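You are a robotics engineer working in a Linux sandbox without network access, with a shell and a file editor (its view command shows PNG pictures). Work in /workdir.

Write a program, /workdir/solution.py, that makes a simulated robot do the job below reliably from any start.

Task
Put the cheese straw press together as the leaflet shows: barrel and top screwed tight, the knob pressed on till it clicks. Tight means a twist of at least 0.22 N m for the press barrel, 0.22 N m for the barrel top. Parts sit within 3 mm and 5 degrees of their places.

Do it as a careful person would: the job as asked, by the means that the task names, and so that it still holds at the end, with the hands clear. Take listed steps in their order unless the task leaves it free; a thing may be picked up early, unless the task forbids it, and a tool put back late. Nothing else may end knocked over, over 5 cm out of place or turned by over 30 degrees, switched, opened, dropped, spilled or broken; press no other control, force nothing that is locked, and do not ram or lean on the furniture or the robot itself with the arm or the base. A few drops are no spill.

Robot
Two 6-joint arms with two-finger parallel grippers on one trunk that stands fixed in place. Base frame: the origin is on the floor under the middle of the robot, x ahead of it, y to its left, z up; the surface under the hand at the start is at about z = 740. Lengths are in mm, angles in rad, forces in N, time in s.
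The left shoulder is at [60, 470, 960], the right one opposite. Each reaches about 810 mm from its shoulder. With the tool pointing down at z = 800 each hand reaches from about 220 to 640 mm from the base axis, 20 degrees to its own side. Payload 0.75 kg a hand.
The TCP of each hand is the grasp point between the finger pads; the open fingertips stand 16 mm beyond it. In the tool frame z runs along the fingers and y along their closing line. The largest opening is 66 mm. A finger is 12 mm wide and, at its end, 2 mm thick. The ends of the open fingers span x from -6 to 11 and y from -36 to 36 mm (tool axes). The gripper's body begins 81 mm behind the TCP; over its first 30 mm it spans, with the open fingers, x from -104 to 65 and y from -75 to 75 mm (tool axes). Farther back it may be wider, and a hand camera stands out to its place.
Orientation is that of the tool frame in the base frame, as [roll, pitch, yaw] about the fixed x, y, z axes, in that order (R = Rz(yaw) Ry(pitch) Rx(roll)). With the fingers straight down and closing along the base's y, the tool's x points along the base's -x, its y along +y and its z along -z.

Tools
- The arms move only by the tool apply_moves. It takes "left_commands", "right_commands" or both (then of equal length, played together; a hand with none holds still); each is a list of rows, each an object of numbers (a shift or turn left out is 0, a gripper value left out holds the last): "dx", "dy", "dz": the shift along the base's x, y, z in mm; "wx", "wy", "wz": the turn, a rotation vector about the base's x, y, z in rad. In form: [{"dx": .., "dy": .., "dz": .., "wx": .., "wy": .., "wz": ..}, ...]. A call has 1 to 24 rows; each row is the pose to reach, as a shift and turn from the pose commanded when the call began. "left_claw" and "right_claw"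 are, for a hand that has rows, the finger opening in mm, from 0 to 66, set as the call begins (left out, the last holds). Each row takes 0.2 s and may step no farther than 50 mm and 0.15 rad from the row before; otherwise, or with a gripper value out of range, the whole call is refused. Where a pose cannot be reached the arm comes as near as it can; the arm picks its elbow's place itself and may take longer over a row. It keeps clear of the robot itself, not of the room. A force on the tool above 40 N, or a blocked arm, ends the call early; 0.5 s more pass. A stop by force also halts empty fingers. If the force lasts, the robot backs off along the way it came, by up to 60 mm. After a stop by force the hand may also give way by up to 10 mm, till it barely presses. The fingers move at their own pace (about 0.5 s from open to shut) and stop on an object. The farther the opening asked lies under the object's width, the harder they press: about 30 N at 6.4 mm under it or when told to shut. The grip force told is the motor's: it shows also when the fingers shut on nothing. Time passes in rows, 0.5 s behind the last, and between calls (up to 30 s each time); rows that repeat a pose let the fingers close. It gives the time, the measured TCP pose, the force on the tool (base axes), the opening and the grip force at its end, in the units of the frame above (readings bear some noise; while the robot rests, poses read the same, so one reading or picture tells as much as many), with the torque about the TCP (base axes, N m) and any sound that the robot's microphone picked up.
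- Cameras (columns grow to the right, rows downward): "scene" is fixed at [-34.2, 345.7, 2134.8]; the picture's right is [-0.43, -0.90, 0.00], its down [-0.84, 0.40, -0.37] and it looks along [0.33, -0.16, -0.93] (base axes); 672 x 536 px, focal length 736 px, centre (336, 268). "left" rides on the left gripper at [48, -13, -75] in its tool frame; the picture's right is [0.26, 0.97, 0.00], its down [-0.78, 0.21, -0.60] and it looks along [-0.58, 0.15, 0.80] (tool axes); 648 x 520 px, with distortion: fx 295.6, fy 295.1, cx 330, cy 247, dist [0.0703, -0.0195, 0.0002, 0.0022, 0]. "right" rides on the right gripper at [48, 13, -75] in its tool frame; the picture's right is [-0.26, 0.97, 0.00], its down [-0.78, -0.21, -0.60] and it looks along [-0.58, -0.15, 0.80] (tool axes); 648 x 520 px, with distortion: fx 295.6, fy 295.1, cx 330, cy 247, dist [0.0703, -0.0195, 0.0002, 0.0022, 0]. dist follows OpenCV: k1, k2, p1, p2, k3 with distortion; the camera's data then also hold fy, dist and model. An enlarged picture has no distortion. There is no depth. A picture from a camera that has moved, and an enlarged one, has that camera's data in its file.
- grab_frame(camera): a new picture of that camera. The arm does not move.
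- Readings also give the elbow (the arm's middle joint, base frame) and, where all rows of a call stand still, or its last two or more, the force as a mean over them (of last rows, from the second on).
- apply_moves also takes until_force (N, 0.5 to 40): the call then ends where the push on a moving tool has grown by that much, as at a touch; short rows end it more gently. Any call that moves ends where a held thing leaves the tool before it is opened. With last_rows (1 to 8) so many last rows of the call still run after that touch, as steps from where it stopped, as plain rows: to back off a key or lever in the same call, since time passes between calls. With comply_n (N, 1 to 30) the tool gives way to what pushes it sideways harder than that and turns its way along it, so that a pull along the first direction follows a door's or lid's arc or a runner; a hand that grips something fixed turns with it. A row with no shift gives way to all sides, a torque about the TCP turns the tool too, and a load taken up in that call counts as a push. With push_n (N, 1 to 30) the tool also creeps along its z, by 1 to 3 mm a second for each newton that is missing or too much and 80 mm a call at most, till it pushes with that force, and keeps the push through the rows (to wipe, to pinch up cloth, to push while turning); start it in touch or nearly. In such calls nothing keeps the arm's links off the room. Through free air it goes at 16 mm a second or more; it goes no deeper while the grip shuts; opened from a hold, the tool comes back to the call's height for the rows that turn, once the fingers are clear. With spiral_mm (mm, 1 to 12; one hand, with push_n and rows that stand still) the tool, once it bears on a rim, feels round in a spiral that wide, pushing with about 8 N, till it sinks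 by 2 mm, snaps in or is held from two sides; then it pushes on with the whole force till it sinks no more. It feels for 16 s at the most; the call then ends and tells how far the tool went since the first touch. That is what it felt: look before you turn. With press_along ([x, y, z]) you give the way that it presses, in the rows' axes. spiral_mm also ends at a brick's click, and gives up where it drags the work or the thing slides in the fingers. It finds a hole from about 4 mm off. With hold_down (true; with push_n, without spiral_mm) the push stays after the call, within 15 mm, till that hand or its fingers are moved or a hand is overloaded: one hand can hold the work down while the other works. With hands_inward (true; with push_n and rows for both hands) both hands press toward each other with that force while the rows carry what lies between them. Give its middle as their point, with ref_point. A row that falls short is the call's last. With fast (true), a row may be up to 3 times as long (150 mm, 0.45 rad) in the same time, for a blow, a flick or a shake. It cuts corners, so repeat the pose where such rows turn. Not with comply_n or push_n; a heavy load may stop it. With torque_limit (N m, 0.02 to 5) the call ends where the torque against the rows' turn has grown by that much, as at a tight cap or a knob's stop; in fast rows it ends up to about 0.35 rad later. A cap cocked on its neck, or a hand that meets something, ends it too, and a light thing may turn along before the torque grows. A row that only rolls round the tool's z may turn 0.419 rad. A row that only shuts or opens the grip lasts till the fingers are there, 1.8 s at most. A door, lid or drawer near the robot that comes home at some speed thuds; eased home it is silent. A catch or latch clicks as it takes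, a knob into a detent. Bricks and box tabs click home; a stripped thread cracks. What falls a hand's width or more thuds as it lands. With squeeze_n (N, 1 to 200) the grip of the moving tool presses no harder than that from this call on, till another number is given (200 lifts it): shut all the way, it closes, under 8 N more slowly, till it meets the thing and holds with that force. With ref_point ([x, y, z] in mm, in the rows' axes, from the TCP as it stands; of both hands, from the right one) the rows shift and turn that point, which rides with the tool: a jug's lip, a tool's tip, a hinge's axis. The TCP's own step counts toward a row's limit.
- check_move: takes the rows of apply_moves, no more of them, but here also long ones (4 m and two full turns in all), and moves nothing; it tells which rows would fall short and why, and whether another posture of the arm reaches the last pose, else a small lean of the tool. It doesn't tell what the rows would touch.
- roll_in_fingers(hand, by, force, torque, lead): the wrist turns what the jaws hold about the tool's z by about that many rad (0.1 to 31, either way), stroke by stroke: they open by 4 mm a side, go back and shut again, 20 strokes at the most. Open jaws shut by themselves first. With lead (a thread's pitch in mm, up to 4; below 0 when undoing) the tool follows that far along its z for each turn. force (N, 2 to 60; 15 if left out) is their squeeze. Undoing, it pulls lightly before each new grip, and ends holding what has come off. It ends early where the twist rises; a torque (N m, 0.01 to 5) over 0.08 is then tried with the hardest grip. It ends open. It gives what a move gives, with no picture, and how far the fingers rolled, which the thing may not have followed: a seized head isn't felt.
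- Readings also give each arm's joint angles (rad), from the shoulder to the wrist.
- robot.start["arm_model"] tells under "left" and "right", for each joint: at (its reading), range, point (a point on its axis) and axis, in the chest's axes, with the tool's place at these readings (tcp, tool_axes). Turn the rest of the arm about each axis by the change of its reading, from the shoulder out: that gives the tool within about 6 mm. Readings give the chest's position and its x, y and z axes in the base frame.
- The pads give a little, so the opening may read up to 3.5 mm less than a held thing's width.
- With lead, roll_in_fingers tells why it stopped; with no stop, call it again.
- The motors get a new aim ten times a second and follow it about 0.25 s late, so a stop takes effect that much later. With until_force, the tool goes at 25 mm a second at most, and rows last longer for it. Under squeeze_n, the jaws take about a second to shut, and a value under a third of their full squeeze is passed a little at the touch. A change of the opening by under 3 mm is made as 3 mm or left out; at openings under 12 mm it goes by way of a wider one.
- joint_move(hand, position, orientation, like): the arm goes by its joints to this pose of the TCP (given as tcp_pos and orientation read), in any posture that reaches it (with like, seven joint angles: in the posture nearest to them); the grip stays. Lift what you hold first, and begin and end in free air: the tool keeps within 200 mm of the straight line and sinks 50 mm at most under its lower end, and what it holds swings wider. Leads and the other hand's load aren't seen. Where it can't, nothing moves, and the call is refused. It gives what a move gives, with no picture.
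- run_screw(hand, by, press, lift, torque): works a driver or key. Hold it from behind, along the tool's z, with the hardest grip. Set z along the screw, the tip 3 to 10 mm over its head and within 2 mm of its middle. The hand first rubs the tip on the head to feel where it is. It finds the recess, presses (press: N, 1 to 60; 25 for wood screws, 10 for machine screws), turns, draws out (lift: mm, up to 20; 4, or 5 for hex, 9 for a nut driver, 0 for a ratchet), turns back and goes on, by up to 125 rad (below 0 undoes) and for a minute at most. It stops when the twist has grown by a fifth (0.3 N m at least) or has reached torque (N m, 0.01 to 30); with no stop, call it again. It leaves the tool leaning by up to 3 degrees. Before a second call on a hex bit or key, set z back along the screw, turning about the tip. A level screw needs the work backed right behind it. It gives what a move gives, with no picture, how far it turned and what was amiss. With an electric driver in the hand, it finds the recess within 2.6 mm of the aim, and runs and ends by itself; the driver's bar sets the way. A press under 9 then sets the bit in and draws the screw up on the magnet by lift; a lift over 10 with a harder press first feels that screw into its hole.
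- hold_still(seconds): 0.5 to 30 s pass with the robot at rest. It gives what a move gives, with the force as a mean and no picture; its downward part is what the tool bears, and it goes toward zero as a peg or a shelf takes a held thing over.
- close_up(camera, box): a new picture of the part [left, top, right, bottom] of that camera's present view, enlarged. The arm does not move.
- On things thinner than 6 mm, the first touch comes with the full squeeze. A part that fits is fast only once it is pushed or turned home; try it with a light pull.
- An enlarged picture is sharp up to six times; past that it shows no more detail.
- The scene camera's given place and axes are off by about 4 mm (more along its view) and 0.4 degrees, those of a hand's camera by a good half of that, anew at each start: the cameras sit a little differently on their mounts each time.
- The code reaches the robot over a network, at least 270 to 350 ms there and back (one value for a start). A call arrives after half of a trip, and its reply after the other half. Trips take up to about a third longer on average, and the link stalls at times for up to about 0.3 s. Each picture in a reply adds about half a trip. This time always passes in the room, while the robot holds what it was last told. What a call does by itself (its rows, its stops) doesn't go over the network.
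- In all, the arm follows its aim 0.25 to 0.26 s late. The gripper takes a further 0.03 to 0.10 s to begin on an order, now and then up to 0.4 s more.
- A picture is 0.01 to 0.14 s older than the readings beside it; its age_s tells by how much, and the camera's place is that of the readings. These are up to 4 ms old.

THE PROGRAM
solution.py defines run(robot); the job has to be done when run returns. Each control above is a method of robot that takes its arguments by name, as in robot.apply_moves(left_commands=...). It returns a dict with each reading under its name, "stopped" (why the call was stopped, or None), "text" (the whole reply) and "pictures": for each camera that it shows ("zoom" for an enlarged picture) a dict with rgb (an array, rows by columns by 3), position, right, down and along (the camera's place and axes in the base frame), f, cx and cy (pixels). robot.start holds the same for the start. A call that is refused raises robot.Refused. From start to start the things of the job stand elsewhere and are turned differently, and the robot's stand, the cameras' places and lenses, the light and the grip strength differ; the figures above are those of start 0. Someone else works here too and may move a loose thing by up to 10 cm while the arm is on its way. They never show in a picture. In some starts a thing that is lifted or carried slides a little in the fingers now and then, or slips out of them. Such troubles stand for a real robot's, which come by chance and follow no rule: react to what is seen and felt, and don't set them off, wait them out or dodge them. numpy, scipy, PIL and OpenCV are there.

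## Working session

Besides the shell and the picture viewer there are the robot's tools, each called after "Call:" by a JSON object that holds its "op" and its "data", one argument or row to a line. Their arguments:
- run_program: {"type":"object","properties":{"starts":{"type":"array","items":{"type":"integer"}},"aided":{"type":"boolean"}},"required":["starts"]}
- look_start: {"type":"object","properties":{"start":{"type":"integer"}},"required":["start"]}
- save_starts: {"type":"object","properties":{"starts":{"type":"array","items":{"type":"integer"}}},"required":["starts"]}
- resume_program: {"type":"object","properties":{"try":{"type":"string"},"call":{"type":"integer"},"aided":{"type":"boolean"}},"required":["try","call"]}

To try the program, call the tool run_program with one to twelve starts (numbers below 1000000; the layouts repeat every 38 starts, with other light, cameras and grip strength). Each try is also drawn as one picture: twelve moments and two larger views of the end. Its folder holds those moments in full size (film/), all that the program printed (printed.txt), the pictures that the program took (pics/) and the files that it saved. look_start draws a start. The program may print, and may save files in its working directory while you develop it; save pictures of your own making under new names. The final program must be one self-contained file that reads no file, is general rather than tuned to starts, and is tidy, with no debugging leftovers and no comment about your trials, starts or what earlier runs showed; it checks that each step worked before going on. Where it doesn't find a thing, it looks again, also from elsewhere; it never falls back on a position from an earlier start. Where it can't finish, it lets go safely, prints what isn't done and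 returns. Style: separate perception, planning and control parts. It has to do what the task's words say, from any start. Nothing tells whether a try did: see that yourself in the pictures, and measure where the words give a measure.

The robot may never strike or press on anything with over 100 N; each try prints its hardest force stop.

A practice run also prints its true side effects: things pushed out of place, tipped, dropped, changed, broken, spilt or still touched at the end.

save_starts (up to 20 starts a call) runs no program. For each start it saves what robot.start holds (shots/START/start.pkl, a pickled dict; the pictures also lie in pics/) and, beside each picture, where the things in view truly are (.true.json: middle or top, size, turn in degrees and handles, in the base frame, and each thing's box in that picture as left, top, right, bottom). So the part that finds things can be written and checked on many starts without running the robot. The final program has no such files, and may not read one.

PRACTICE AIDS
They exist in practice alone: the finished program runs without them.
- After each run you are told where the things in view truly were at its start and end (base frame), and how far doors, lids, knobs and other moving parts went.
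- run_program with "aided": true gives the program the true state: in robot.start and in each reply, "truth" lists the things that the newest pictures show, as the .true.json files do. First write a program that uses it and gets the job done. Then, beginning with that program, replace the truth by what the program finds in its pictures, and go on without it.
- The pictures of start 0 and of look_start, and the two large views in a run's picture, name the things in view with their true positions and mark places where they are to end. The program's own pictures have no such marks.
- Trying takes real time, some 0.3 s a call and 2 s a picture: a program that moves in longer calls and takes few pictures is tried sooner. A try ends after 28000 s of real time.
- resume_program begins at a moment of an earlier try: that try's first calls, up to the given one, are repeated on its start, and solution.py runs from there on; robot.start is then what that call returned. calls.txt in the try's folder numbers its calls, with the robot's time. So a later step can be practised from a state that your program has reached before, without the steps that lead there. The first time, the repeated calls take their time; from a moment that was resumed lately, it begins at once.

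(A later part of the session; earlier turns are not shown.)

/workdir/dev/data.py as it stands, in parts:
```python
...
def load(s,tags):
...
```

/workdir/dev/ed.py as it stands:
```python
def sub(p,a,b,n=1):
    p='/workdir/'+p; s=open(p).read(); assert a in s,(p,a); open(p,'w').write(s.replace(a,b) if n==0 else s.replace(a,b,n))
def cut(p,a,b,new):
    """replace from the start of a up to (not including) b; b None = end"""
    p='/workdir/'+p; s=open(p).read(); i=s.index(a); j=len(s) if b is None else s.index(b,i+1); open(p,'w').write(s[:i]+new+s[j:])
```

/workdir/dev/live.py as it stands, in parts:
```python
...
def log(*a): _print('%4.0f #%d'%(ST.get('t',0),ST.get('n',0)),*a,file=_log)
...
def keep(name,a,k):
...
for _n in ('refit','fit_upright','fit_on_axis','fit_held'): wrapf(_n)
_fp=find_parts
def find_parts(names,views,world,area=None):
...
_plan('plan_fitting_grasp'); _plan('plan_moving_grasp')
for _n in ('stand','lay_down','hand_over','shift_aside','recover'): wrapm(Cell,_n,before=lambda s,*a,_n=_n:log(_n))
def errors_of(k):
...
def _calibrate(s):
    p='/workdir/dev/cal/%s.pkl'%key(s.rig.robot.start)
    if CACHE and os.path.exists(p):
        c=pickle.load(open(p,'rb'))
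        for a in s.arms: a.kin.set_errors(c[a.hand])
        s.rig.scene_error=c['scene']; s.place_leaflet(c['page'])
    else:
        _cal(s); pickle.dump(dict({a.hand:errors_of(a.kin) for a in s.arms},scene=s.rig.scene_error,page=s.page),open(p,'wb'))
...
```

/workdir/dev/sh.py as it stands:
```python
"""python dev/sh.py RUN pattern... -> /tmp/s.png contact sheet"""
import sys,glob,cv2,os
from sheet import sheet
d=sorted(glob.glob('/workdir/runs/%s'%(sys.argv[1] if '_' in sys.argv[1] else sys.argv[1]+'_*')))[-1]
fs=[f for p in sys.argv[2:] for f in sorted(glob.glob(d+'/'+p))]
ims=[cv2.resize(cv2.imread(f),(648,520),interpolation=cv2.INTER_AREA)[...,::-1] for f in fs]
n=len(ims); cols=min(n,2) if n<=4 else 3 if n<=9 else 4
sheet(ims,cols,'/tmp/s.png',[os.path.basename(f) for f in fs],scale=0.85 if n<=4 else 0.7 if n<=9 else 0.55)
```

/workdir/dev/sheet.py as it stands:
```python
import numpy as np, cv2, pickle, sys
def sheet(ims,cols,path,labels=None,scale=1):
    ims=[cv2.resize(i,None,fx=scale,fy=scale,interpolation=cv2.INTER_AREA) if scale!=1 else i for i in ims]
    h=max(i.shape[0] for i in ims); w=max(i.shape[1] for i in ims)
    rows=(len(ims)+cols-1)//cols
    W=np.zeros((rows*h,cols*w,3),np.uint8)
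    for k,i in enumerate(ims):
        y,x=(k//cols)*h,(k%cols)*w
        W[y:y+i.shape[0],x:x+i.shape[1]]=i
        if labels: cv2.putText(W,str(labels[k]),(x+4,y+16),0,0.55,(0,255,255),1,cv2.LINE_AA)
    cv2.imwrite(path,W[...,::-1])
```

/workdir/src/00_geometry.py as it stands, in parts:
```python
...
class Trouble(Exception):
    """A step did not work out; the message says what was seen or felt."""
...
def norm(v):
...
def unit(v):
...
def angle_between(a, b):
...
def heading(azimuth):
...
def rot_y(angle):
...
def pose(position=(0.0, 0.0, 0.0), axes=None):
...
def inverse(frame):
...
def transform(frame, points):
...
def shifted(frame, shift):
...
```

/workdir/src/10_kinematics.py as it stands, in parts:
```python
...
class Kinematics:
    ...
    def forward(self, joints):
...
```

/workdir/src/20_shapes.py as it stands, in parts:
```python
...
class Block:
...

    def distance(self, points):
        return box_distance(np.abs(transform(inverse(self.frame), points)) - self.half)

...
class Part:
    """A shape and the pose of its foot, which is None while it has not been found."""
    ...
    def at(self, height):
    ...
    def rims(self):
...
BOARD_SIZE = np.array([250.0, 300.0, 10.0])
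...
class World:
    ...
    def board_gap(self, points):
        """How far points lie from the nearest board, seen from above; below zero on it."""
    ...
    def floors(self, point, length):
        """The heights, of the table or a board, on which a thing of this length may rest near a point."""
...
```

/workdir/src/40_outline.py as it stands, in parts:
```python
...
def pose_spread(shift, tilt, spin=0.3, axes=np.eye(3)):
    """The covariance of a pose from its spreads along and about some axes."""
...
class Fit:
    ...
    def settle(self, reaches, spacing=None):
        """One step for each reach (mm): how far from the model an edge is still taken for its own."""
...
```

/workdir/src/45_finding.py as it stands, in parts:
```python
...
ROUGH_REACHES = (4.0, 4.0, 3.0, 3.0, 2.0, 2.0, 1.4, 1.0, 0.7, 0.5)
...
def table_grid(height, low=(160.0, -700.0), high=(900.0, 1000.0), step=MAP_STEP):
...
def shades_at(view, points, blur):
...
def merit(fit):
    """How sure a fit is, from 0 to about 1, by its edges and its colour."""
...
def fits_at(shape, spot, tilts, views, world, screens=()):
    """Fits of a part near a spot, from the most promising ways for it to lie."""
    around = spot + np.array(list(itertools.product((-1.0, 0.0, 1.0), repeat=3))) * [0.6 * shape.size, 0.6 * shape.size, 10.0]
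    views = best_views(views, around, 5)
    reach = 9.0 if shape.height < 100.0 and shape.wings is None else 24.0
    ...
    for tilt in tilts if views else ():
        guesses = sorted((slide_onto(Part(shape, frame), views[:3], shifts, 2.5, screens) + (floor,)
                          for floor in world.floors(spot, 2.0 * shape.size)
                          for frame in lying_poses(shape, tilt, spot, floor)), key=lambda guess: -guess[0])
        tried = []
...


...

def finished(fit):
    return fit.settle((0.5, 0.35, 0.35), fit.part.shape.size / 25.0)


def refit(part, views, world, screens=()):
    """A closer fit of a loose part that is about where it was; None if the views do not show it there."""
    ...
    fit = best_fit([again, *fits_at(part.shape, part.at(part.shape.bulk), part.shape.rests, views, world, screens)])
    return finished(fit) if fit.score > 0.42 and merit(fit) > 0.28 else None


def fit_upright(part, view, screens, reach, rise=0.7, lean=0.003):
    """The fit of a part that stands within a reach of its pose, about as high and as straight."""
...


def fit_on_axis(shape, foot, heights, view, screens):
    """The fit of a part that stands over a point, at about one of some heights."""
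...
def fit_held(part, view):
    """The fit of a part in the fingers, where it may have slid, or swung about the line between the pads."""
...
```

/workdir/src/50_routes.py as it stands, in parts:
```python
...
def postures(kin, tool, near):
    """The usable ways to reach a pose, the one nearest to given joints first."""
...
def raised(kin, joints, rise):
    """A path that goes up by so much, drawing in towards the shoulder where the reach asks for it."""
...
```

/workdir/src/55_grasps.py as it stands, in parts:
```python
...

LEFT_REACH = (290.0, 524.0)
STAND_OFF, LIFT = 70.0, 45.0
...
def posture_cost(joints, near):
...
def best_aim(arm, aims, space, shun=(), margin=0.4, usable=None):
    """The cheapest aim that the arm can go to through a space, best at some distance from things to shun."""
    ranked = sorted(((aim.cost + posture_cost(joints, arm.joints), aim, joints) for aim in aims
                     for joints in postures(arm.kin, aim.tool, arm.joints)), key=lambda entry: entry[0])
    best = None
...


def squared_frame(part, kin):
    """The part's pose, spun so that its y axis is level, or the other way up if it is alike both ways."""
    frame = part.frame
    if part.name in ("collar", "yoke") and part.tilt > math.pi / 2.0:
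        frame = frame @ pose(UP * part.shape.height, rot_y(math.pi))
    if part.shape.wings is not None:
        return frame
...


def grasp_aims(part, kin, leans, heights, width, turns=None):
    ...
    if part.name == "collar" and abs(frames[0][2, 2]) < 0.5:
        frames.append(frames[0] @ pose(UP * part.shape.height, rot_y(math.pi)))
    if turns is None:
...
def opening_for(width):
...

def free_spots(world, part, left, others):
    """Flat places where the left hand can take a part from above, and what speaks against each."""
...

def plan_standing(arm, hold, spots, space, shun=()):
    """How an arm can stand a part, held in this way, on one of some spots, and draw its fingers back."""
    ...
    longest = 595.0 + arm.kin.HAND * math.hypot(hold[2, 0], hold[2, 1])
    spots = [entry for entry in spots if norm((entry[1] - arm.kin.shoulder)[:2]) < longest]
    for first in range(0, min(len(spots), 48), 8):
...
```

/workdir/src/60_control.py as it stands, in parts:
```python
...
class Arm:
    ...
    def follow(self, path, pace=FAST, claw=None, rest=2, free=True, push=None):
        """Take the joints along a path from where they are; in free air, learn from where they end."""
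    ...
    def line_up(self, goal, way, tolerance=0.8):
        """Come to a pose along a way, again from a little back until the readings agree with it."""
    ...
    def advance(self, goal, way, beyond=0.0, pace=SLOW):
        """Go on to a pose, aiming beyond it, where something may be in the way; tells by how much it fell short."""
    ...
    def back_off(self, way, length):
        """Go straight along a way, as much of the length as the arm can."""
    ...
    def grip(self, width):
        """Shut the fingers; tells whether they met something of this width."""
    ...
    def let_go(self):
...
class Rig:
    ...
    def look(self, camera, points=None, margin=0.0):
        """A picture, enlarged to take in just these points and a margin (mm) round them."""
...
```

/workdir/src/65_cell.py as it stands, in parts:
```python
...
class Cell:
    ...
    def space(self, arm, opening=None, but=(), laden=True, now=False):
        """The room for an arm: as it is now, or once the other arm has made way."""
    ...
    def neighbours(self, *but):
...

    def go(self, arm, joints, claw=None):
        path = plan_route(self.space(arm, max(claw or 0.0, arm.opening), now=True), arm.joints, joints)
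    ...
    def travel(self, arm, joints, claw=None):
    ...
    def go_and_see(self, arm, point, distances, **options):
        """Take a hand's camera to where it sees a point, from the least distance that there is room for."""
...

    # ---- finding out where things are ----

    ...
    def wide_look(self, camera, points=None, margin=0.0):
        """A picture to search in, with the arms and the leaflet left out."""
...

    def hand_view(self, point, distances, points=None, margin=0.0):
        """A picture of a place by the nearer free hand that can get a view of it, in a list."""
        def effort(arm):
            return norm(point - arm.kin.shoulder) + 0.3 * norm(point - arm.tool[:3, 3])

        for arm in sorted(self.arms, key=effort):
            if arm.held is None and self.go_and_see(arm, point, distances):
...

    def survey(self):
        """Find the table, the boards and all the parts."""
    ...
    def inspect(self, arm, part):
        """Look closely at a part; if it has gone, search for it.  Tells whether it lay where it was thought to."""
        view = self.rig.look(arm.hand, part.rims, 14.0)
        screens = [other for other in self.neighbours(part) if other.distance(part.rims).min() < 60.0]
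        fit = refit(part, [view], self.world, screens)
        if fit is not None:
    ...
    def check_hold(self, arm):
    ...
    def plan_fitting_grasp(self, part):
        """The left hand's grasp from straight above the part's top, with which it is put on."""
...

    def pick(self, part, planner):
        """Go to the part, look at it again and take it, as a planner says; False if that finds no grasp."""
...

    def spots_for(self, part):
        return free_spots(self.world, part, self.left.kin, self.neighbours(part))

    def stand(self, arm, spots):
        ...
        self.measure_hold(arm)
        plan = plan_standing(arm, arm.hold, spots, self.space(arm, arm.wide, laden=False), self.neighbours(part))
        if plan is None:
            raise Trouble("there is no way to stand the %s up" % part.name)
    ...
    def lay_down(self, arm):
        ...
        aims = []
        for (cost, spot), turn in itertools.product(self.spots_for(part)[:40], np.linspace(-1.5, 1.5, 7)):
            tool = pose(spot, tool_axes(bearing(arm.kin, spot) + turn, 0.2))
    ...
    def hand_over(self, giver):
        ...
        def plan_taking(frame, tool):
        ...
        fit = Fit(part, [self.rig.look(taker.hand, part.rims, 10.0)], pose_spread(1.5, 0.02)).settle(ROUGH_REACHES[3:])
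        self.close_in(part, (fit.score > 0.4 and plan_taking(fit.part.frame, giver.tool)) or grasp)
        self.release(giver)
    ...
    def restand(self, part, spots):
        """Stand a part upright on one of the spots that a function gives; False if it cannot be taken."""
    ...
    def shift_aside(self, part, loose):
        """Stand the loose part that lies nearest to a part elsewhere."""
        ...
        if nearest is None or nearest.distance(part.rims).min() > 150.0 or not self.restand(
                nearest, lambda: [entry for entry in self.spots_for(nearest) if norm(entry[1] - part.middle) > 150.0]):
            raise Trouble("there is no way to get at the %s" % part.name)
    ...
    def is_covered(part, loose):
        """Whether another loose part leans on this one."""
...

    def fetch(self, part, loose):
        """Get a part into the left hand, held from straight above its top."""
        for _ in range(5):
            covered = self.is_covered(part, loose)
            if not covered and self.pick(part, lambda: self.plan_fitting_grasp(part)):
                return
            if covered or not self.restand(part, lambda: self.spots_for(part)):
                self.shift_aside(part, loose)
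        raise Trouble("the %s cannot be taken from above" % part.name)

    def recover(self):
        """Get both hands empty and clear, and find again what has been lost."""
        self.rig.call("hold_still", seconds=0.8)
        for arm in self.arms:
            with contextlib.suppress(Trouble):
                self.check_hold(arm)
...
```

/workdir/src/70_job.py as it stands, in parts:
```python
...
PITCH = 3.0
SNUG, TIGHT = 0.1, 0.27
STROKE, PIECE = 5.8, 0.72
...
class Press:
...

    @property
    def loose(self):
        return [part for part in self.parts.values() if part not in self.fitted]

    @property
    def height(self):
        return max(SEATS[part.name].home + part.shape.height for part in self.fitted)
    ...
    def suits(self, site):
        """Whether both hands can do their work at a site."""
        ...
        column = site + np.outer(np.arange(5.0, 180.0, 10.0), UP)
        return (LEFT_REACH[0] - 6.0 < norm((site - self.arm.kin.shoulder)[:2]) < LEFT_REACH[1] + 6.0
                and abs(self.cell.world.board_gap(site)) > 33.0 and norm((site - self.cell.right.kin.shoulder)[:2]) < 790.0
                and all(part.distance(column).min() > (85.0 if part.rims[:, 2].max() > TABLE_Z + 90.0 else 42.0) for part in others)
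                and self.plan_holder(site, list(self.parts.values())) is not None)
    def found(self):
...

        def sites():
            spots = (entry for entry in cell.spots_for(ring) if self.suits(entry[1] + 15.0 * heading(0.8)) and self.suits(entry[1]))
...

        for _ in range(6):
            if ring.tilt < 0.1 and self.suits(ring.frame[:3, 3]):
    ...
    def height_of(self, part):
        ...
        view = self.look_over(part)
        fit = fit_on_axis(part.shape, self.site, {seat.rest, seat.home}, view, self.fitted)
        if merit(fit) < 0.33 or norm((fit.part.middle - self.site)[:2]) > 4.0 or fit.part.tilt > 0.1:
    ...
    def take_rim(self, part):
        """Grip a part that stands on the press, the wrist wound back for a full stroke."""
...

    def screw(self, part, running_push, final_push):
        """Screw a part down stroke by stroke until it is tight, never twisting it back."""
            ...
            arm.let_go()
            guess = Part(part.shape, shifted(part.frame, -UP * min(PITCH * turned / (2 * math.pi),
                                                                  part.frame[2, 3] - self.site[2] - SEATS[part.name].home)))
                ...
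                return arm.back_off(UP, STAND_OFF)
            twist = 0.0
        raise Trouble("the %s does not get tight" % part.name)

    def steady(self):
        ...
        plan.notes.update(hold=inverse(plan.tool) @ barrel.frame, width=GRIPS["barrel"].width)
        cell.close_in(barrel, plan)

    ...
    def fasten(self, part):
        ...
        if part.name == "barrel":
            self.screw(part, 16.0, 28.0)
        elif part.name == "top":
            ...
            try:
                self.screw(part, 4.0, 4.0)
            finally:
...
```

```bash
cd /workdir && cat > dev/lg.sh <<'EOF'
#!/bin/bash
# lg.sh RUN START from to [regex-to-drop]
awk -v a=${3:-0} -v b=${4:-99999} '$1>=a && $1<=b' /workdir/runs/$1_start$2/log.txt | grep -Ev "${5:-line_up|twist .* -> -?0\.0}" | sed -E 's/ +/ /g; s/\[ /[/g; s/ 0\.[0-9]s$//' | cut -c1-${W:-150}
EOF
chmod +x dev/lg.sh; dev/lg.sh 026 0 88 105; echo; dev/lg.sh 026 0 560 810 "line_up|twist .* -> -?0\.0|plan_|advance|hold|fit_upright"; echo; W=330 dev/lg.sh 026 1 0 180
```

```text
 92 #44 fit_upright ring 0.47/0.43 [458.5 153.6 738.6] err [-2.5 -0.4 -1.4] tilt 0.1/0
 92 #44 fit_upright ring 0.59/0.59 [458.6 153.7 738.6] err [-2.5 -0.3 -1.4] tilt 0.0/0
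 92 #44 fit_on_axis die 0.54/0.54 [456.9 155.2 756.1] err [-4.2 0.5 3.1] tilt 3.5/0
 92 #44 >>> Trouble with the die: the die does not sit right.
 92 #44 recover
 99 #49 fit_upright ring 0.47/0.44 [458.6 153.6 738.5] err [-2.4 -0.4 -1.5] tilt 0.0/0
 99 #49 fit_upright ring 0.60/0.60 [458.7 153.5 738.6] err [-2.3 -0.5 -1.4] tilt 0.0/0
 99 #49 fit_on_axis die 0.57/0.57 [457. 155.2 756. ] err [-4.1 0.5 3. ] tilt 3.3/0
 99 #49 >>> Trouble with the die: the die does not sit right.
 99 #49 recover
 105 #54 fit_upright ring 0.47/0.43 [458.6 153.4 738.7] err [-2.4 -0.6 -1.3] tilt 0.0/0
 105 #54 fit_upright ring 0.59/0.59 [458.7 153.4 738.7] err [-2.3 -0.6 -1.3] tilt 0.0/0
 105 #54 fit_on_axis die 0.52/0.52 [457.3 154.9 755.4] err [-4. 0.1 2.4] tilt 3.4/0
 105 #54 >>> The die is in place.
 105 #54 plan_fitting_grasp barrel left 0.3 [0. 100. 0.] [0.4 0.8 0.8 0.1 1.5 -0.1]

 574 #255 grip left True 56.3 58.0
 597 #264 twist 5.9 push 0 -> 0.10 [-0.7 -0.1 -2.5] F [-3.6 2. -0.2] Mz 0.10 op 56.3
 615 #271 grip left True 56.4 58.0
 620 #273 twist 1.4 push 4 -> 0.49 [0.9 0.7 -0.6] F [2.3 -2.1 1.2] Mz 0.49 op 56.4
 622 #274 twist 1.6 push 0 -> 0.61 [0.1 -0.9 -0.4] F [0.7 -1.5 -2.4] Mz 0.61 op 56.4
 623 #276 >>> The top is tight: 0.49 N m.
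 642 #283 fit_on_axis top 0.82/0.82 [457.7 161.9 862.2] err [-2.3 -0.1 -0.3] tilt 0.6/0
 642 #283 >>> The top is in place.
 648 #285 refit collar 0.79/0.79 [380.4 133.5 739.1] err [-2.6 -0.5 -0.9] tilt 0.3/0
 651 #287 refit collar 0.74/0.74 [381.1 133.5 739.3] err [-2.4 -0.3 -0.7] tilt 3.3/0
 658 #290 grip left True 25.0 26.0
 660 #291 stand
 660 #292 fit_held collar 0.68/0.54 [381.2 133.4 783.5] err [-2.2 -0.4 -1.5] tilt 2.7/1
 663 #294 fit_held collar 0.68/0.63 [320.7 119.5 784.8] err [-2.2 -0.5 -1.2] tilt 0.3/2
 674 #300 refit collar 0.80/0.80 [321.7 119.9 739.1] err [-2.4 -0.1 -0.9] tilt 0.5/0
 680 #303 grip left True 25.0 26.0
 686 #306 fit_held collar 0.67/0.46 [497.2 214.2 939.6] err [-1.9 -0.7 -0.4] tilt 0.7/0
 706 #317 fit_on_axis collar 0.80/0.80 [457.9 162.4 879.5] err [-2.1 -0.5 -0.5] tilt 0.3/0
 706 #317 >>> The collar is in place.
 718 #321 refit knob 0.79/0.79 [566.7 -11.6 749.5] err [-2.2 -1.6 -0.5] tilt 0.3/0
 727 #325 grip right True 38.6 39.8
 729 #326 stand
 729 #327 fit_held knob 0.78/0.78 [567.7 -11.9 793.5] err [-2.3 -1.8 0.5] tilt 0.5/0
 733 #329 fit_held knob 0.79/0.79 [301. 137.7 783.9] err [-2.1 -0.3 -1.1] tilt 0.0/0
 754 #337 refit knob 0.86/0.86 [300.2 139.1 739.3] err [-2.9 0.2 -0.7] tilt 0.6/0
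 760 #340 grip left True 38.5 39.8
 768 #343 fit_held knob 0.71/0.71 [497.3 213.8 936.2] err [-2.5 -0.3 -0.8] tilt 1.0/1
 782 #351 push_home False
 787 #355 fit_on_axis knob 0.82/0.82 [457.9 161.9 908.4] err [-2.3 0. -0.6] tilt 0.7/0
 798 #360 !! ['heard: snap'] None
 799 #361 push_home True
 803 #364 fit_on_axis knob 0.81/0.81 [458. 162. 907.1] err [-2.1 0.1 -0.9] tilt 0.7/0
 803 #364 >>> The knob is in place.
 803 #364 >>> The press is put together.
 808 #365 >>> cpu 29 calls 365

 45 #25 find ['ring', 'die', 'barrel', 'plunger', 'yoke', 'top', 'collar', 'knob'] yoke 0.75 [337. 137. 744.] 0; collar 0.72 [312. -227. 748.] 1; top 0.67 [374. -116. 756.] 0; die 0.65 [448. 43. 745.] 0; ring 0.65 [495. 119. 757.] 0; knob 0.59 [590. 48. 754.] 0; plunger 0.55 [623. -193. 821.] 0; barrel 0.54 [573. 496. 804.] 0;
 45 #25 plan_moving_grasp ring left 0.6 [0. 26. 0.] [0.7 0.9 0.9 -0.1 1.3 0. ]
 65 #27 refit ring 0.63/0.63 [495. 118.6 738.6] err [3.9 -0.4 -1.4] tilt 0.5/0
 65 #27 plan_moving_grasp ring left 0.1 [0. 26. 0.] [0.7 0.9 0.9 -0.1 1.3 0. ]
 75 #31 advance left z 774 [-0.2 0.9 -0.5] [] F [-1.2 1.2 1.6] Mz 0.03 op 65.9
 77 #32 grip left True 58.0 58.6
 79 #33 stand
 79 #34 fit_held ring 0.66/0.66 [495.6 117.4 783.8] err [3.6 -0.7 -1.2] tilt 0.2/0
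 79 #34 hold left [-0.5 0.8 25.3] lean 0.1
 83 #36 fit_held ring 0.65/0.65 [304.4 12.3 785.1] err [3.5 -0.7 -1.9] tilt 0.2/0
 83 #36 hold left [-0.5 0.8 25.4] lean 0.1
 87 #38 advance left z 773 [1. -0.1 -0.7] [1.5] F [-2.6 6.1 2.7] Mz 0.02 op 58.0
 93 #42 refit ring 0.68/0.68 [306.9 11.1 738.2] err [3.8 -0.9 -1.8] tilt 0.2/0
 93 #42 >>> The ring is in place.
 93 #42 plan_fitting_grasp die left 0.4 [0. 14. 0.] [0.9 1. 0.7 -0.1 1.4 0. ]
 96 #44 refit die 0.75/0.75 [448.9 42.4 738.7] err [3.8 -0.6 -1.3] tilt 0.5/0
 96 #44 plan_fitting_grasp die left 0.2 [0. 14. 0.] [0.9 1. 0.7 -0.1 1.4 0. ]
 101 #46 advance left z 762 [-1.3 1.6 -3.3] [] F [-5. 5.3 1.4] Mz 0.03 op 65.9
 103 #47 grip left False 0.0 47.6
 103 #47 >>> Trouble with the die: the fingers shut to 0 mm on the die.
 103 #47 recover
 113 #53 fit_upright ring 0.68/0.68 [306.5 11.1 738.2] err [3.5 -0.9 -1.8] tilt 0.0/0
 113 #53 fit_upright ring 0.63/0.63 [306.5 11. 738.1] err [3.5 -1. -1.9] tilt 0.0/0
 113 #53 fit_on_axis die 0.31/0.14 [308.7 13.9 751.7] err [-56.2 -36.1 11.7] tilt 0.9/0
 113 #53 plan_fitting_grasp die left 0.4 [0. 14. 0.] [0.9 1. 0.7 -0.1 1.4 0. ]
 116 #55 refit die None [365.0, 50.0, 746.0] [448.8 42.4 744.7]
 120 #57 find ['die'] die 0.64 [368. 49. 747.] 174;
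 120 #57 plan_fitting_grasp die None
 120 #57 plan_moving_grasp die left 0.9 [3.1 1. 0. ] [0.9 0.7 1.4 -0. 1. -1.1]
 124 #59 refit die 0.73/0.73 [368.3 49. 751.4] err [3.2 -0.9 -0.6] tilt 179.2/0
 124 #59 plan_moving_grasp die left 0.4 [3.1 1. 0. ] [1. 0.8 1.2 -0.1 1.2 -1.3]
 132 #62 advance left z 759 [-1.2 1.2 -1.6] [] F [-1.2 2.7 1.9] Mz 0.02 op 64.0
 134 #63 grip left True 47.2 47.6
 136 #64 hand_over
 136 #65 fit_held die 0.72/0.72 [368.2 49.3 795.9] err [3.2 -1.3 -0. ] tilt 176.7/0
 136 #65 hold left [-0.7 0.3 3.1] lean 177.2
 147 #69 fit_held die 0.74/0.74 [369.8 -0.4 1048.4] err [3.9 -0.4 0.2] tilt 92.0/87
 147 #69 hold left [-1. 0. 3.3] lean 179.1
 158 #72 fit_held die 0.81/0.81 [370.6 -1.8 1049.1] err [4.7 -0.8 -0.2] tilt 92.5/87
 158 #72 hold left [-1. -0.1 3.2] lean 178.9
 168 #77 advance right z 1047 [-0.2 0.1 -0.5] [] F [-4.2 -3.5 0.7] Mz 0.10 op 65.9
 170 #78 grip right True 47.5 47.6
 178 #81 stand
 178 #82 fit_held die 0.43/0.42 [368.2 1.7 1048.6] err [3. 2.7 -0.7] tilt 92.8/87
 178 #82 hold right [-0. 1.2 13.8] lean 1.1
 178 #82 >>> Trouble with the die: there is no way to stand the die up.
 178 #82 recover
```

```bash
cd /workdir && W=330 dev/lg.sh 026 6 0 135 "line_up|advance|hold|grip"
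```

```text
 46 #26 find ['ring', 'die', 'barrel', 'plunger', 'yoke', 'top', 'collar', 'knob'] collar 0.66 [529. 82. 759.] 2; knob 0.65 [382. 221. 754.] 2; yoke 0.65 [325. 661. 746.] 3; top 0.64 [528. -40. 758.] 2; ring 0.63 [494. 289. 757.] 1; barrel 0.62 [329. 393. 794.] 2; die 0.61 [442. 495. 745.] 3; plunger 0.60 [487. 187. 822.] 0;
 46 #26 plan_moving_grasp ring left 0.5 [0. 26. 0.] [0.4 0.5 1.5 -0. 1.1 0.1]
 61 #28 refit ring 0.50/0.50 [494. 289.1 739.5] err [-2.6 -3.9 -0.5] tilt 1.7/0
 61 #28 plan_moving_grasp ring left 0.1 [0. 26. 0.] [0.4 0.5 1.5 -0. 1.1 0.1]
 75 #34 stand
 75 #35 fit_held ring 0.58/0.58 [492.7 287. 786.3] err [-2.3 -3.9 -0.7] tilt 0.3/0
 80 #37 fit_held ring 0.57/0.57 [286.1 174.7 784.5] err [-3.9 -1.3 -0.5] tilt 0.2/0
 90 #43 refit ring 0.63/0.63 [286.2 172.6 739.2] err [-3.9 -1.4 -0.8] tilt 0.4/0
 90 #43 >>> The ring is in place.
 90 #43 plan_fitting_grasp die None
 90 #43 plan_moving_grasp die None
 90 #43 shift_aside
 90 #43 plan_moving_grasp barrel left 0.5 [0. 55. 0.] [0.3 -0.1 2.3 0. 0.9 -0.2]
 94 #45 refit barrel 0.59/0.59 [327.3 394.3 738.8] err [-0.6 -1.8 -1.2] tilt 0.1/0
 94 #45 plan_moving_grasp barrel left 0.1 [0. 55. 0.] [0.3 -0. 2.3 0. 0.9 -0.2]
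 103 #49 stand
 103 #50 fit_held barrel 0.51/0.51 [327.5 394.2 782.3] err [-0.2 -1.7 -1.7] tilt 0.6/0
 106 #52 fit_held barrel 0.49/0.49 [339.6 371.4 783.8] err [-0.2 -1.6 -1.2] tilt 0.2/1
 114 #56 plan_fitting_grasp die None
 114 #56 plan_moving_grasp die None
 114 #56 shift_aside
 114 #56 plan_moving_grasp barrel left 0.1 [0. 55. 0.] [0.3 0. 2.2 0. 0.9 0.1]
 116 #58 refit barrel 0.60/0.60 [338.9 371.7 738.7] err [-1.1 -2.2 -1.3] tilt 0.1/0
 116 #58 plan_moving_grasp barrel left 0.1 [0. 55. 0.] [0.3 0. 2.2 0. 0.9 0.1]
 126 #62 stand
 126 #63 fit_held barrel 0.46/0.46 [340.7 370.5 783.6] err [0.1 -1.5 -1.4] tilt 0.7/0
 128 #65 fit_held barrel 0.45/0.45 [339.2 371.1 784.4] err [0.4 -1.8 -1.6] tilt 0.3/1
```

```bash
cd /workdir && python dev/sh.py 026_start1 f044* f059* f065* f072* f082*; ls runs/026_start1/film runs/026_start1/pics | head -50 | tr '\n' ' '
```

```text
runs/026_start1/film: 00_0s.png 01_18s.png 02_38s.png 03_65s.png 04_77s.png 05_96s.png 06_109s.png 07_132s.png 08_154s.png 09_173s.png 10_207s.png 11_224s.png  runs/026_start1/pics: 000_left.json 000_left.png 000_right.json 000_right.png 000_scene.json 000_scene.png 004_zoom.json 004_zoom.png 005_zoom.json 005_zoom.png 006_zoom.json 006_zoom.png 007_zoom.json 007_zoom.png 008_zoom.json 008_zoom.png 009_zoom.json 009_zoom.png 010_zoom.json 010_zoom.png 011_zoom.json 011_zoom.png 014_right.json 014_right.png 016_right.json 016_right.png 019_right.json 019_right.png 023_left.json 023_left.png 026_left.json 026_left.png 028_left.json 028_left.png 031_left.json 
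```

View /tmp/s.png

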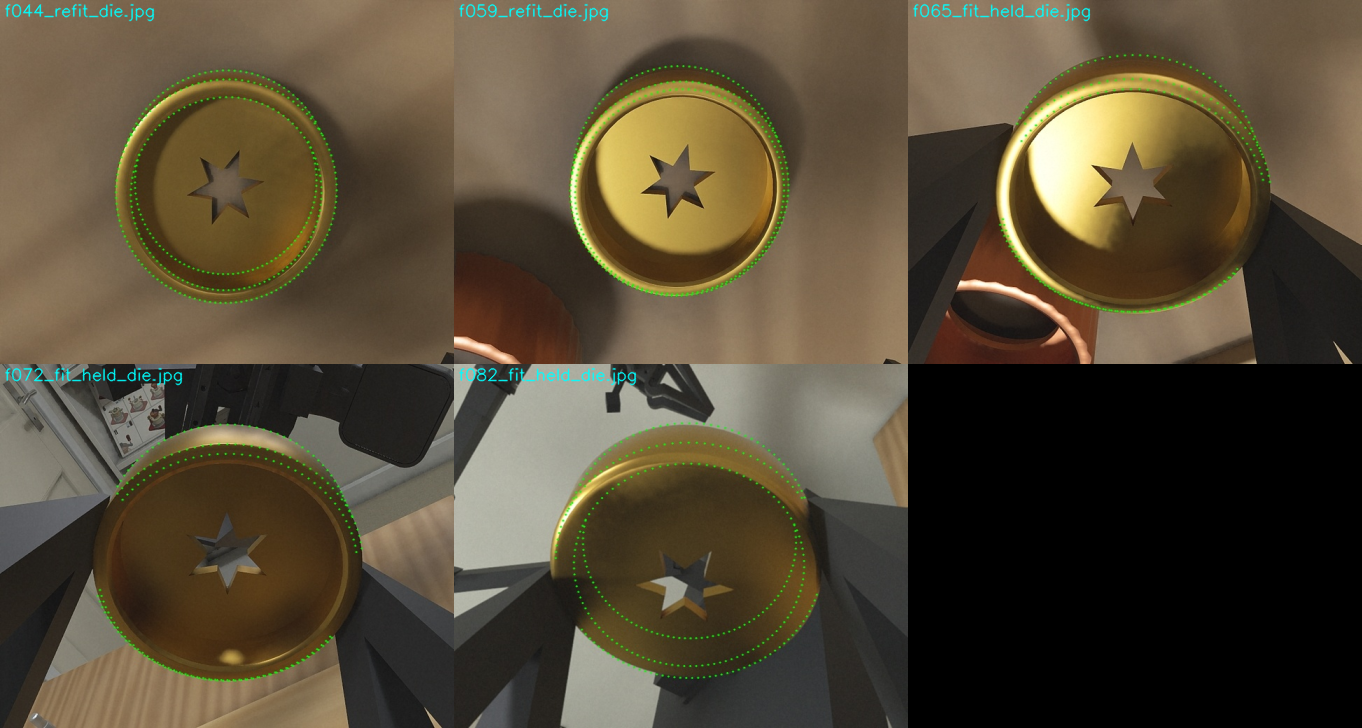

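```bash
cd /workdir && cat > /tmp/e.py <<'EOF'
import sys; sys.path.insert(0,'/workdir/dev')
from ed import *
F='src/45_finding.py'
sub(F,'def finished(fit):','''def star_height(frame, view, heights):
    """The height on a die's axis about which the view is most like a six-pointed star, and how much so."""
    turns = np.arange(48) * math.pi / 24.0
    circles = np.arange(5.0, 8.6, 0.7)[:, None, None] * np.stack([np.cos(turns), np.sin(turns), 0.0 * turns], axis=1)
    aside = unit(np.cross(transform(inverse(frame), view.eye), UP))

    def starriness(height, off):
        shades = shades_at(view, transform(frame, circles + height * UP + off * aside), 0.3).mean(axis=0)
        waves = np.sum(np.abs(np.fft.rfft(shades, axis=0)) ** 2, axis=1)
        return waves[6] / (waves[2:12].sum() + 0.3)

    worth, height = max((starriness(height, off), height) for height in heights for off in (-1.2, -0.6, 0.0, 0.6, 1.2))
    return height, worth


def finished(fit):''')
EOF
python /tmp/e.py; cat > dev/star.py <<'EOF'
from live import *
for f in sorted(glob.glob('/workdir/runs/02[56]*/fits/*_die.pkl')):
    name,a,k,tr=pickle.load(open(f,'rb'))
    if name=='refit':
        fit=refit(*a,**k)
        if fit is None: continue
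        v=a[1][0]; fr=fit.part.frame; hs=np.arange(-6,18.,1)
    elif name=='fit_held': fr=fit_held(*a).part.frame; v=a[1]; hs=np.arange(-6,18.,1)
    else: fr=pose(a[1]); v=a[3]; hs=np.arange(0,50.,1)
    _print(f[14:],'tilt %.0f'%math.degrees(Part(SHAPES['die'],fr).tilt),'view %.0f'%math.degrees(angle_between(v.eye-fr[:3,3],fr[:3,2])),'%.1f %.2f'%star_height(fr,v,hs))
EOF
python dev/star.py
```

```text
Traceback (most recent call last):
  File "/workdir/dev/star.py", line 10, in <module>
    _print(f[14:],'tilt %.0f'%math.degrees(Part(SHAPES['die'],fr).tilt),'view %.0f'%math.degrees(angle_between(v.eye-fr[:3,3],fr[:3,2])),'%.1f %.2f'%star_height(fr,v,hs))
    ^^^^^^
NameError: name '_print' is not defined. Did you mean: 'print'?
```

```bash
cd /workdir && sed -i 's/_print(/print(/' dev/star.py && sed -i "s/^def print(\*a): .*/def print(*a):\n    if _log is sys.stdout: return _print(*a)\n    _print('%4.0f'%ST.get('t',0),*a); log('>>>',*a)/" dev/live.py && python dev/star.py
```

```text
025_start0/fits/029_refit_die.pkl tilt 1 view 16 1.0 0.72
025_start0/fits/035_fit_held_die.pkl tilt 0 view 27 2.0 0.63
025_start0/fits/044_fit_on_axis_die.pkl tilt 0 view 14 14.0 0.90
026_start0/fits/029_refit_die.pkl tilt 1 view 16 1.0 0.71
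026_start0/fits/035_fit_held_die.pkl tilt 0 view 27 2.0 0.62
026_start0/fits/044_fit_on_axis_die.pkl tilt 0 view 14 14.0 0.88
026_start0/fits/049_fit_on_axis_die.pkl tilt 0 view 15 14.0 0.86
026_start0/fits/054_fit_on_axis_die.pkl tilt 0 view 14 14.0 0.85
026_start1/fits/044_refit_die.pkl tilt 1 view 16 1.0 0.80
026_start1/fits/053_fit_on_axis_die.pkl tilt 0 view 14 42.0 0.07
026_start1/fits/059_refit_die.pkl tilt 179 view 156 11.0 0.86
026_start1/fits/065_fit_held_die.pkl tilt 177 view 146 9.0 0.38
026_start1/fits/069_fit_held_die.pkl tilt 92 view 148 11.0 0.68
026_start1/fits/072_fit_held_die.pkl tilt 92 view 149 11.0 0.76
026_start1/fits/082_fit_held_die.pkl tilt 93 view 27 14.0 0.31
026_start1/fits/086_fit_held_die.pkl tilt 94 view 28 15.0 0.45
026_start1/fits/090_fit_held_die.pkl tilt 94 view 28 14.0 0.55
026_start1/fits/094_fit_held_die.pkl tilt 94 view 28 14.0 0.56
026_start1/fits/098_fit_held_die.pkl tilt 94 view 28 14.0 0.50
026_start1/fits/102_fit_held_die.pkl tilt 94 view 28 14.0 0.41
026_start1/fits/106_fit_held_die.pkl tilt 95 view 27 14.0 0.44
026_start2/fits/043_refit_die.pkl tilt 1 view 15 1.0 0.79
026_start2/fits/049_fit_held_die.pkl tilt 0 view 25 1.0 0.71
026_start2/fits/057_fit_on_axis_die.pkl tilt 0 view 14 14.0 0.88
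026_start6/fits/116_fit_on_axis_die.pkl tilt 0 view 14 43.0 0.04
026_start6/fits/195_fit_on_axis_die.pkl tilt 0 view 14 38.0 0.04
026_start6/fits/273_fit_on_axis_die.pkl tilt 0 view 14 42.0 0.04
026_start6/fits/348_fit_on_axis_die.pkl tilt 0 view 15 37.0 0.05
026_start6/fits/421_fit_on_axis_die.pkl tilt 0 view 14 43.0 0.04
026_start6/fits/497_fit_on_axis_die.pkl tilt 0 view 14 44.0 0.04
```

```bash
cd /workdir && cat > /tmp/e.py <<'EOF'
import sys; sys.path.insert(0,'/workdir/dev')
from ed import *
F='src/45_finding.py'
sub(F,'for floor in world.floors(spot, 2.0 * shape.size)','for floor in world.floors(spot, 8.0 + 2.0 * shape.size * abs(math.sin(tilt)))')
sub(F,'''    return finished(fit) if fit.score > 0.42 and merit(fit) > 0.28 else None
''','''    if fit.score < 0.42 or merit(fit) < 0.28:
        return None
    if part.name == "die":
        height, worth = star_height(fit.part.frame, views[-1], np.arange(-4.0, 17.0))
        if worth > 0.25 and height > part.shape.height / 2.0:
            fit = Fit(Part(part.shape, fit.part.turned_over), views, pose_spread(1.0, 0.03), screens, floor=fit.floor)
    return finished(fit)
''')
sub('src/20_shapes.py','''    def distance(self, points):
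        return self.shape.distance(transform''','''    @property
    def turned_over(self):
        return self.frame @ pose(UP * self.shape.height, rot_y(math.pi))

    def distance(self, points):
        return self.shape.distance(transform''')
G='src/55_grasps.py'
sub(G,'''    frame = part.frame
    if part.name in ("collar", "yoke") and part.tilt > math.pi / 2.0:
        frame = frame @ pose(UP * part.shape.height, rot_y(math.pi))
''','''    frame = part.turned_over if part.name in ("collar", "yoke") and part.tilt > math.pi / 2.0 else part.frame
''')
sub(G,'frames.append(frames[0] @ pose(UP * part.shape.height, rot_y(math.pi)))','frames.append(Part(part.shape, frames[0]).turned_over)')
sub(G,'LEFT_REACH = (290.0, 524.0)','DOWN_REACH = (290.0, 524.0)')
cut(G,'def free_spots','def plan_standing','''def level_reach(kin, points):
    return np.linalg.norm((points - kin.shoulder)[..., :2], axis=-1)


def free_spots(world, part, kin, others):
    """Flat places where a hand can take a part from above, and what speaks against each."""
    spots = table_grid(TABLE_Z, np.maximum(world.table_low + [55.0, 120.0], [285.0, -450.0]),
                       (620.0, world.table_high[1] - 150.0), 18.0).reshape(-1, 3)
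    edge = world.board_gap(spots)
    spots[edge < 0.0, 2] += BOARD_SIZE[2]
    reach = level_reach(kin, spots)
    room = np.min([other.distance(spots + height * UP) - 35.0 * (other.rims[:, 2].max() > TABLE_Z + 90.0)
                   for other in others for height in (8.0, 40.0)] + [world.leaflet.distance(spots + 20.0 * UP) - 40.0], axis=0)
    room -= part.shape.span
    good = (reach > DOWN_REACH[0]) & (reach < DOWN_REACH[1]) & (np.abs(edge) > part.shape.radius + 14.0) & (room > 28.0)
    cost = (0.003 * np.linalg.norm(spots - part.middle, axis=1) + 0.03 * np.maximum(0.0, 70.0 - room)
            + 0.02 * np.maximum(0.0, 60.0 - np.abs(edge)) + 0.5 * (edge < 0.0))
    return cheapest_first(zip(cost[good], spots[good]))


def cheapest_first(entries):
    return sorted(entries, key=lambda entry: entry[0])


''')
sub(G,'''    ranked = sorted(((aim.cost + posture_cost(joints, arm.joints), aim, joints) for aim in aims
                     for joints in postures(arm.kin, aim.tool, arm.joints)), key=lambda entry: entry[0])''','''    ranked = cheapest_first((aim.cost + posture_cost(joints, arm.joints), aim, joints) for aim in aims
                            for joints in postures(arm.kin, aim.tool, arm.joints))''')
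sub(G,'norm((entry[1] - arm.kin.shoulder)[:2]) < longest','level_reach(arm.kin, entry[1]) < longest')
C='src/65_cell.py'
cut(C,'    def pick(','    def spots_for','''    def look_closely(self, part):
        """Go and see a part with the nearer free hand."""
        arm = self.go_near(part.middle, (170.0, 230.0, 300.0))
        if arm is not None:
            self.inspect(arm, part)

    def pick(self, part, planner):
        """Go to the part, look at it again and take it, as a planner says; False if that finds no grasp."""
        def is_near(plan):
            return (plan is not None and plan.arm is arm and np.abs(plan.before - arm.joints).max() < 0.3
                    and norm((arm.tool - arm.kin.forward(plan.before))[:3, 3]) < 14.0)

        for _ in range(6):
            grasp = planner()
            if grasp is None:
                return False
            arm = grasp.arm
            arm.wide = opening_for(grasp.notes["width"])
            self.travel(arm, grasp.before, arm.wide)
            if not self.inspect(arm, part):
                continue
            grasp = planner()
            if is_near(grasp) and self.close_in(part, grasp):
                arm.follow(raised(arm.kin, arm.joints, LIFT) or raised(arm.kin, arm.joints, LIFT / 3.0) or [arm.joints], BRISK)
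                self.check_hold(arm)
                return True
        raise Trouble("the %s does not stay where it is seen" % part.name)

    def close_in(self, part, grasp, watch=True):
        """From just before a grasp, go in and shut the fingers; False if a last look shows that the part has gone."""
        arm, way = grasp.arm, -unit(grasp.back)
        arm.line_up(shifted(grasp.tool, -28.0 * way), way, 1.0)
        if watch and not is_still_there(part, self.rig.look(arm.hand, part.rims, 14.0), self.crowd(part)):
            arm.back_off(-way, STAND_OFF - 28.0)
            return False
        short = arm.advance(grasp.tool, way)
        if short > 1.5:
            short = arm.advance(grasp.tool, way, min(short + 1.0, 4.0))
        if short > 4.0:
            raise Trouble("the fingers do not get round the %s" % part.name)
        if not arm.grip(grasp.notes["width"]):
            raise Trouble("the fingers shut to %.0f mm on the %s" % (arm.opening, part.name))
        slip = transform(inverse(arm.tool), grasp.tool[:3, 3]) * [1.0, 0.0, 1.0]
        arm.held, arm.hold, arm.width = part, shifted(grasp.notes["hold"], slip), arm.opening
        part.frame = arm.tool @ arm.hold
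        return True

''')
sub(C,'''        screens = [other for other in self.neighbours(part) if other.distance(part.rims).min() < 60.0]
        fit = refit(part, [view], self.world, screens)''','''        fit = refit(part, [view], self.world, self.crowd(part))''')
sub(C,'''    def go(self, arm''','''    def crowd(self, part):
        return [other for other in self.neighbours(part) if other.distance(part.rims).min() < 60.0]

    def go(self, arm''')
cut(C,'    def hand_view(','    def survey(','''    def hand_view(self, point, distances, points=None, margin=0.0):
        """A picture of a place by the nearer free hand, in a list that is empty if neither gets there."""
        arm = self.go_near(point, distances)
        return [] if arm is None else [self.wide_look(arm.hand, points, margin)]

''')
sub(C,'''    # ---- finding out where''','''    def go_near(self, point, distances):
        """Have the nearer free hand see a point; gives its arm, or None."""
        def effort(arm):
            return norm(point - arm.kin.shoulder) + 0.3 * norm(point - arm.tool[:3, 3])

        return next((arm for arm in sorted(self.arms, key=effort)
                     if arm.held is None and self.go_and_see(arm, point, distances)), None)

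    # ---- finding out where''')
sub(C,'''    def spots_for(self, part):
        return free_spots(self.world, part, self.left.kin, self.neighbours(part))''','''    def spots_for(self, part, arm=None):
        return free_spots(self.world, part, (arm or self.left).kin, self.neighbours(part))''')
sub(C,'''        plan = plan_standing(arm, arm.hold, spots, self.space(arm, arm.wide, laden=False), self.neighbours(part))
''','''        space = self.space(arm, arm.wide, laden=False)
        plan = (plan_standing(arm, arm.hold, spots, space, self.neighbours(part))
                or plan_standing(arm, arm.hold, self.spots_for(part, arm), space, self.neighbours(part)))
''')
sub(C,'itertools.product(self.spots_for(part)[:40]','itertools.product(self.spots_for(part, arm)[:40]')
sub(C,'plan_taking(fit.part.frame, giver.tool)) or grasp)','plan_taking(fit.part.frame, giver.tool)) or grasp, watch=False)')
cut(C,'    def fetch(','    def recover(','''    def fetch(self, part, loose):
        """Get a part into the left hand, held from straight above its top."""
        for attempt in range(6):
            covered = self.is_covered(part, loose)
            if not covered and self.pick(part, lambda: self.plan_fitting_grasp(part)):
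                return
            if not covered and self.restand(part, lambda: self.spots_for(part)):
                continue
            if attempt % 2 == 0:
                self.look_closely(part)
            else:
                self.shift_aside(part, loose)
        raise Trouble("the %s cannot be taken from above" % part.name)

''')
sub(C,'if norm(entry[1] - part.middle) > 150.0]','if min(\n                    norm(entry[1] - other.middle) for other in (part, nearest)) > 140.0]')
sub(F,'def fit_upright(','''def is_still_there(part, view, screens):
    fit = Fit(part, [view], pose_spread(2.0, 0.05, 0.05), screens).settle(ROUGH_REACHES[4:])
    return merit(fit) > 0.28 and norm(fit.part.at(part.shape.bulk) - part.at(part.shape.bulk)) < 5.0


def fit_upright(''')
J='src/70_job.py'
cut(J,'        return (LEFT_REACH[0] - 6.0','                and all(part','''        return (DOWN_REACH[0] - 6.0 < level_reach(self.arm.kin, site) < DOWN_REACH[1] + 6.0
                and abs(self.cell.world.board_gap(site)) > 33.0 and level_reach(self.cell.right.kin, site) < 790.0
''')
cut(J,'        def sites():','        for _ in range(6):','''        def drawback(spot):
            left, right = (level_reach(arm.kin, spot) for arm in cell.arms)
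            return 0.015 * (max(0.0, abs(left - 420.0) - 50.0) + max(0.0, abs(right - 710.0) - 30.0))

        def sites():
            spots = cheapest_first((cost + drawback(spot), spot) for cost, spot in cell.spots_for(ring))
            spots = (entry for entry in spots if self.suits(entry[1] + 15.0 * heading(0.8)) and self.suits(entry[1]))
            return list(itertools.islice(spots, 16))

''')
sub(J,'''        fit = fit_on_axis(part.shape''','''        if part.name == "die":
            height, worth = star_height(pose(self.site), view, np.arange(8.0, 45.0))
            if worth > 0.3:
                part.frame = pose(self.site + (height - 1.0) * UP)
            return height - 1.0 if worth > 0.3 else None
        fit = fit_on_axis(part.shape''')
sub(J,'cell.close_in(barrel, plan)','cell.close_in(barrel, plan, watch=False)')
cut(J,'    def screw(','            guess = Part(','''    def stroke(self, running_push, bearing_down):
        """Turn the gripped part as far as the wrist goes, or till it is tight; gives the turn and the greatest twist.

        Once the part is snug, the hand may bear down on it so that the table holds the press against the twist.
        """
        tool, turned, push, twists = self.arm.tool, 0.0, running_push, [0.0]
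        while turned + PIECE < STROKE:
            snug = twists[-1] > SNUG
            if snug and bearing_down:
                push = HARD_PUSH - 5.0 if push == running_push else min(push + HARD_PUSH - self.arm.force[2], HARD_PUSH + 5.0)
            step = PIECE / 2.0 if snug else PIECE
            twists.append(self.twist(tool, turned, turned + step, push))
            turned += step
            if min(twists[-2 if bearing_down else -1:]) >= TIGHT:
                break
        if bearing_down:
            self.twist(tool, turned, turned + 0.12, 0.0)
        self.arm.let_go()
        return turned, max(twists)

    def screw(self, part, running_push, bearing_down=False):
        """Screw a part down stroke by stroke until it is tight, never twisting it back."""
        arm = self.arm
        arm.wide = 66.0
        for _ in range(7):
            self.take_rim(part)
            turned, twist = self.stroke(running_push, bearing_down)
''')
sub(J,'''            twist = 0.0
        raise Trouble("the %s does not get''','''        raise Trouble("the %s does not get''')
sub(J,'self.screw(part, 16.0, 28.0)','self.screw(part, 16.0, bearing_down=True)')
sub(J,'self.screw(part, 4.0, 4.0)','self.screw(part, 4.0)')
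sub(J,'SNUG, TIGHT = 0.1, 0.27','SNUG, TIGHT, HARD_PUSH = 0.12, 0.29, 32.0')
L='dev/live.py'
sub(L,"_fp=find_parts","""_st=is_still_there
def is_still_there(part,view,screens):
    keep('still',(part,view,screens),{}); fit=Fit(part,[view],pose_spread(2.0,0.05,0.05),screens).settle(ROUGH_REACHES[4:]); r=_st(part,view,screens)
    log('  still',part.name,r,'%.2f'%merit(fit),fit.part.at(part.shape.bulk)-part.at(part.shape.bulk)); return r
_fp=find_parts""")
sub(L,"('stand','lay_down',","('look_closely','stand','lay_down',")
EOF
python /tmp/e.py; python -c "
import sys; sys.path.insert(0,'dev'); import live"
```

```text
(no output)
```

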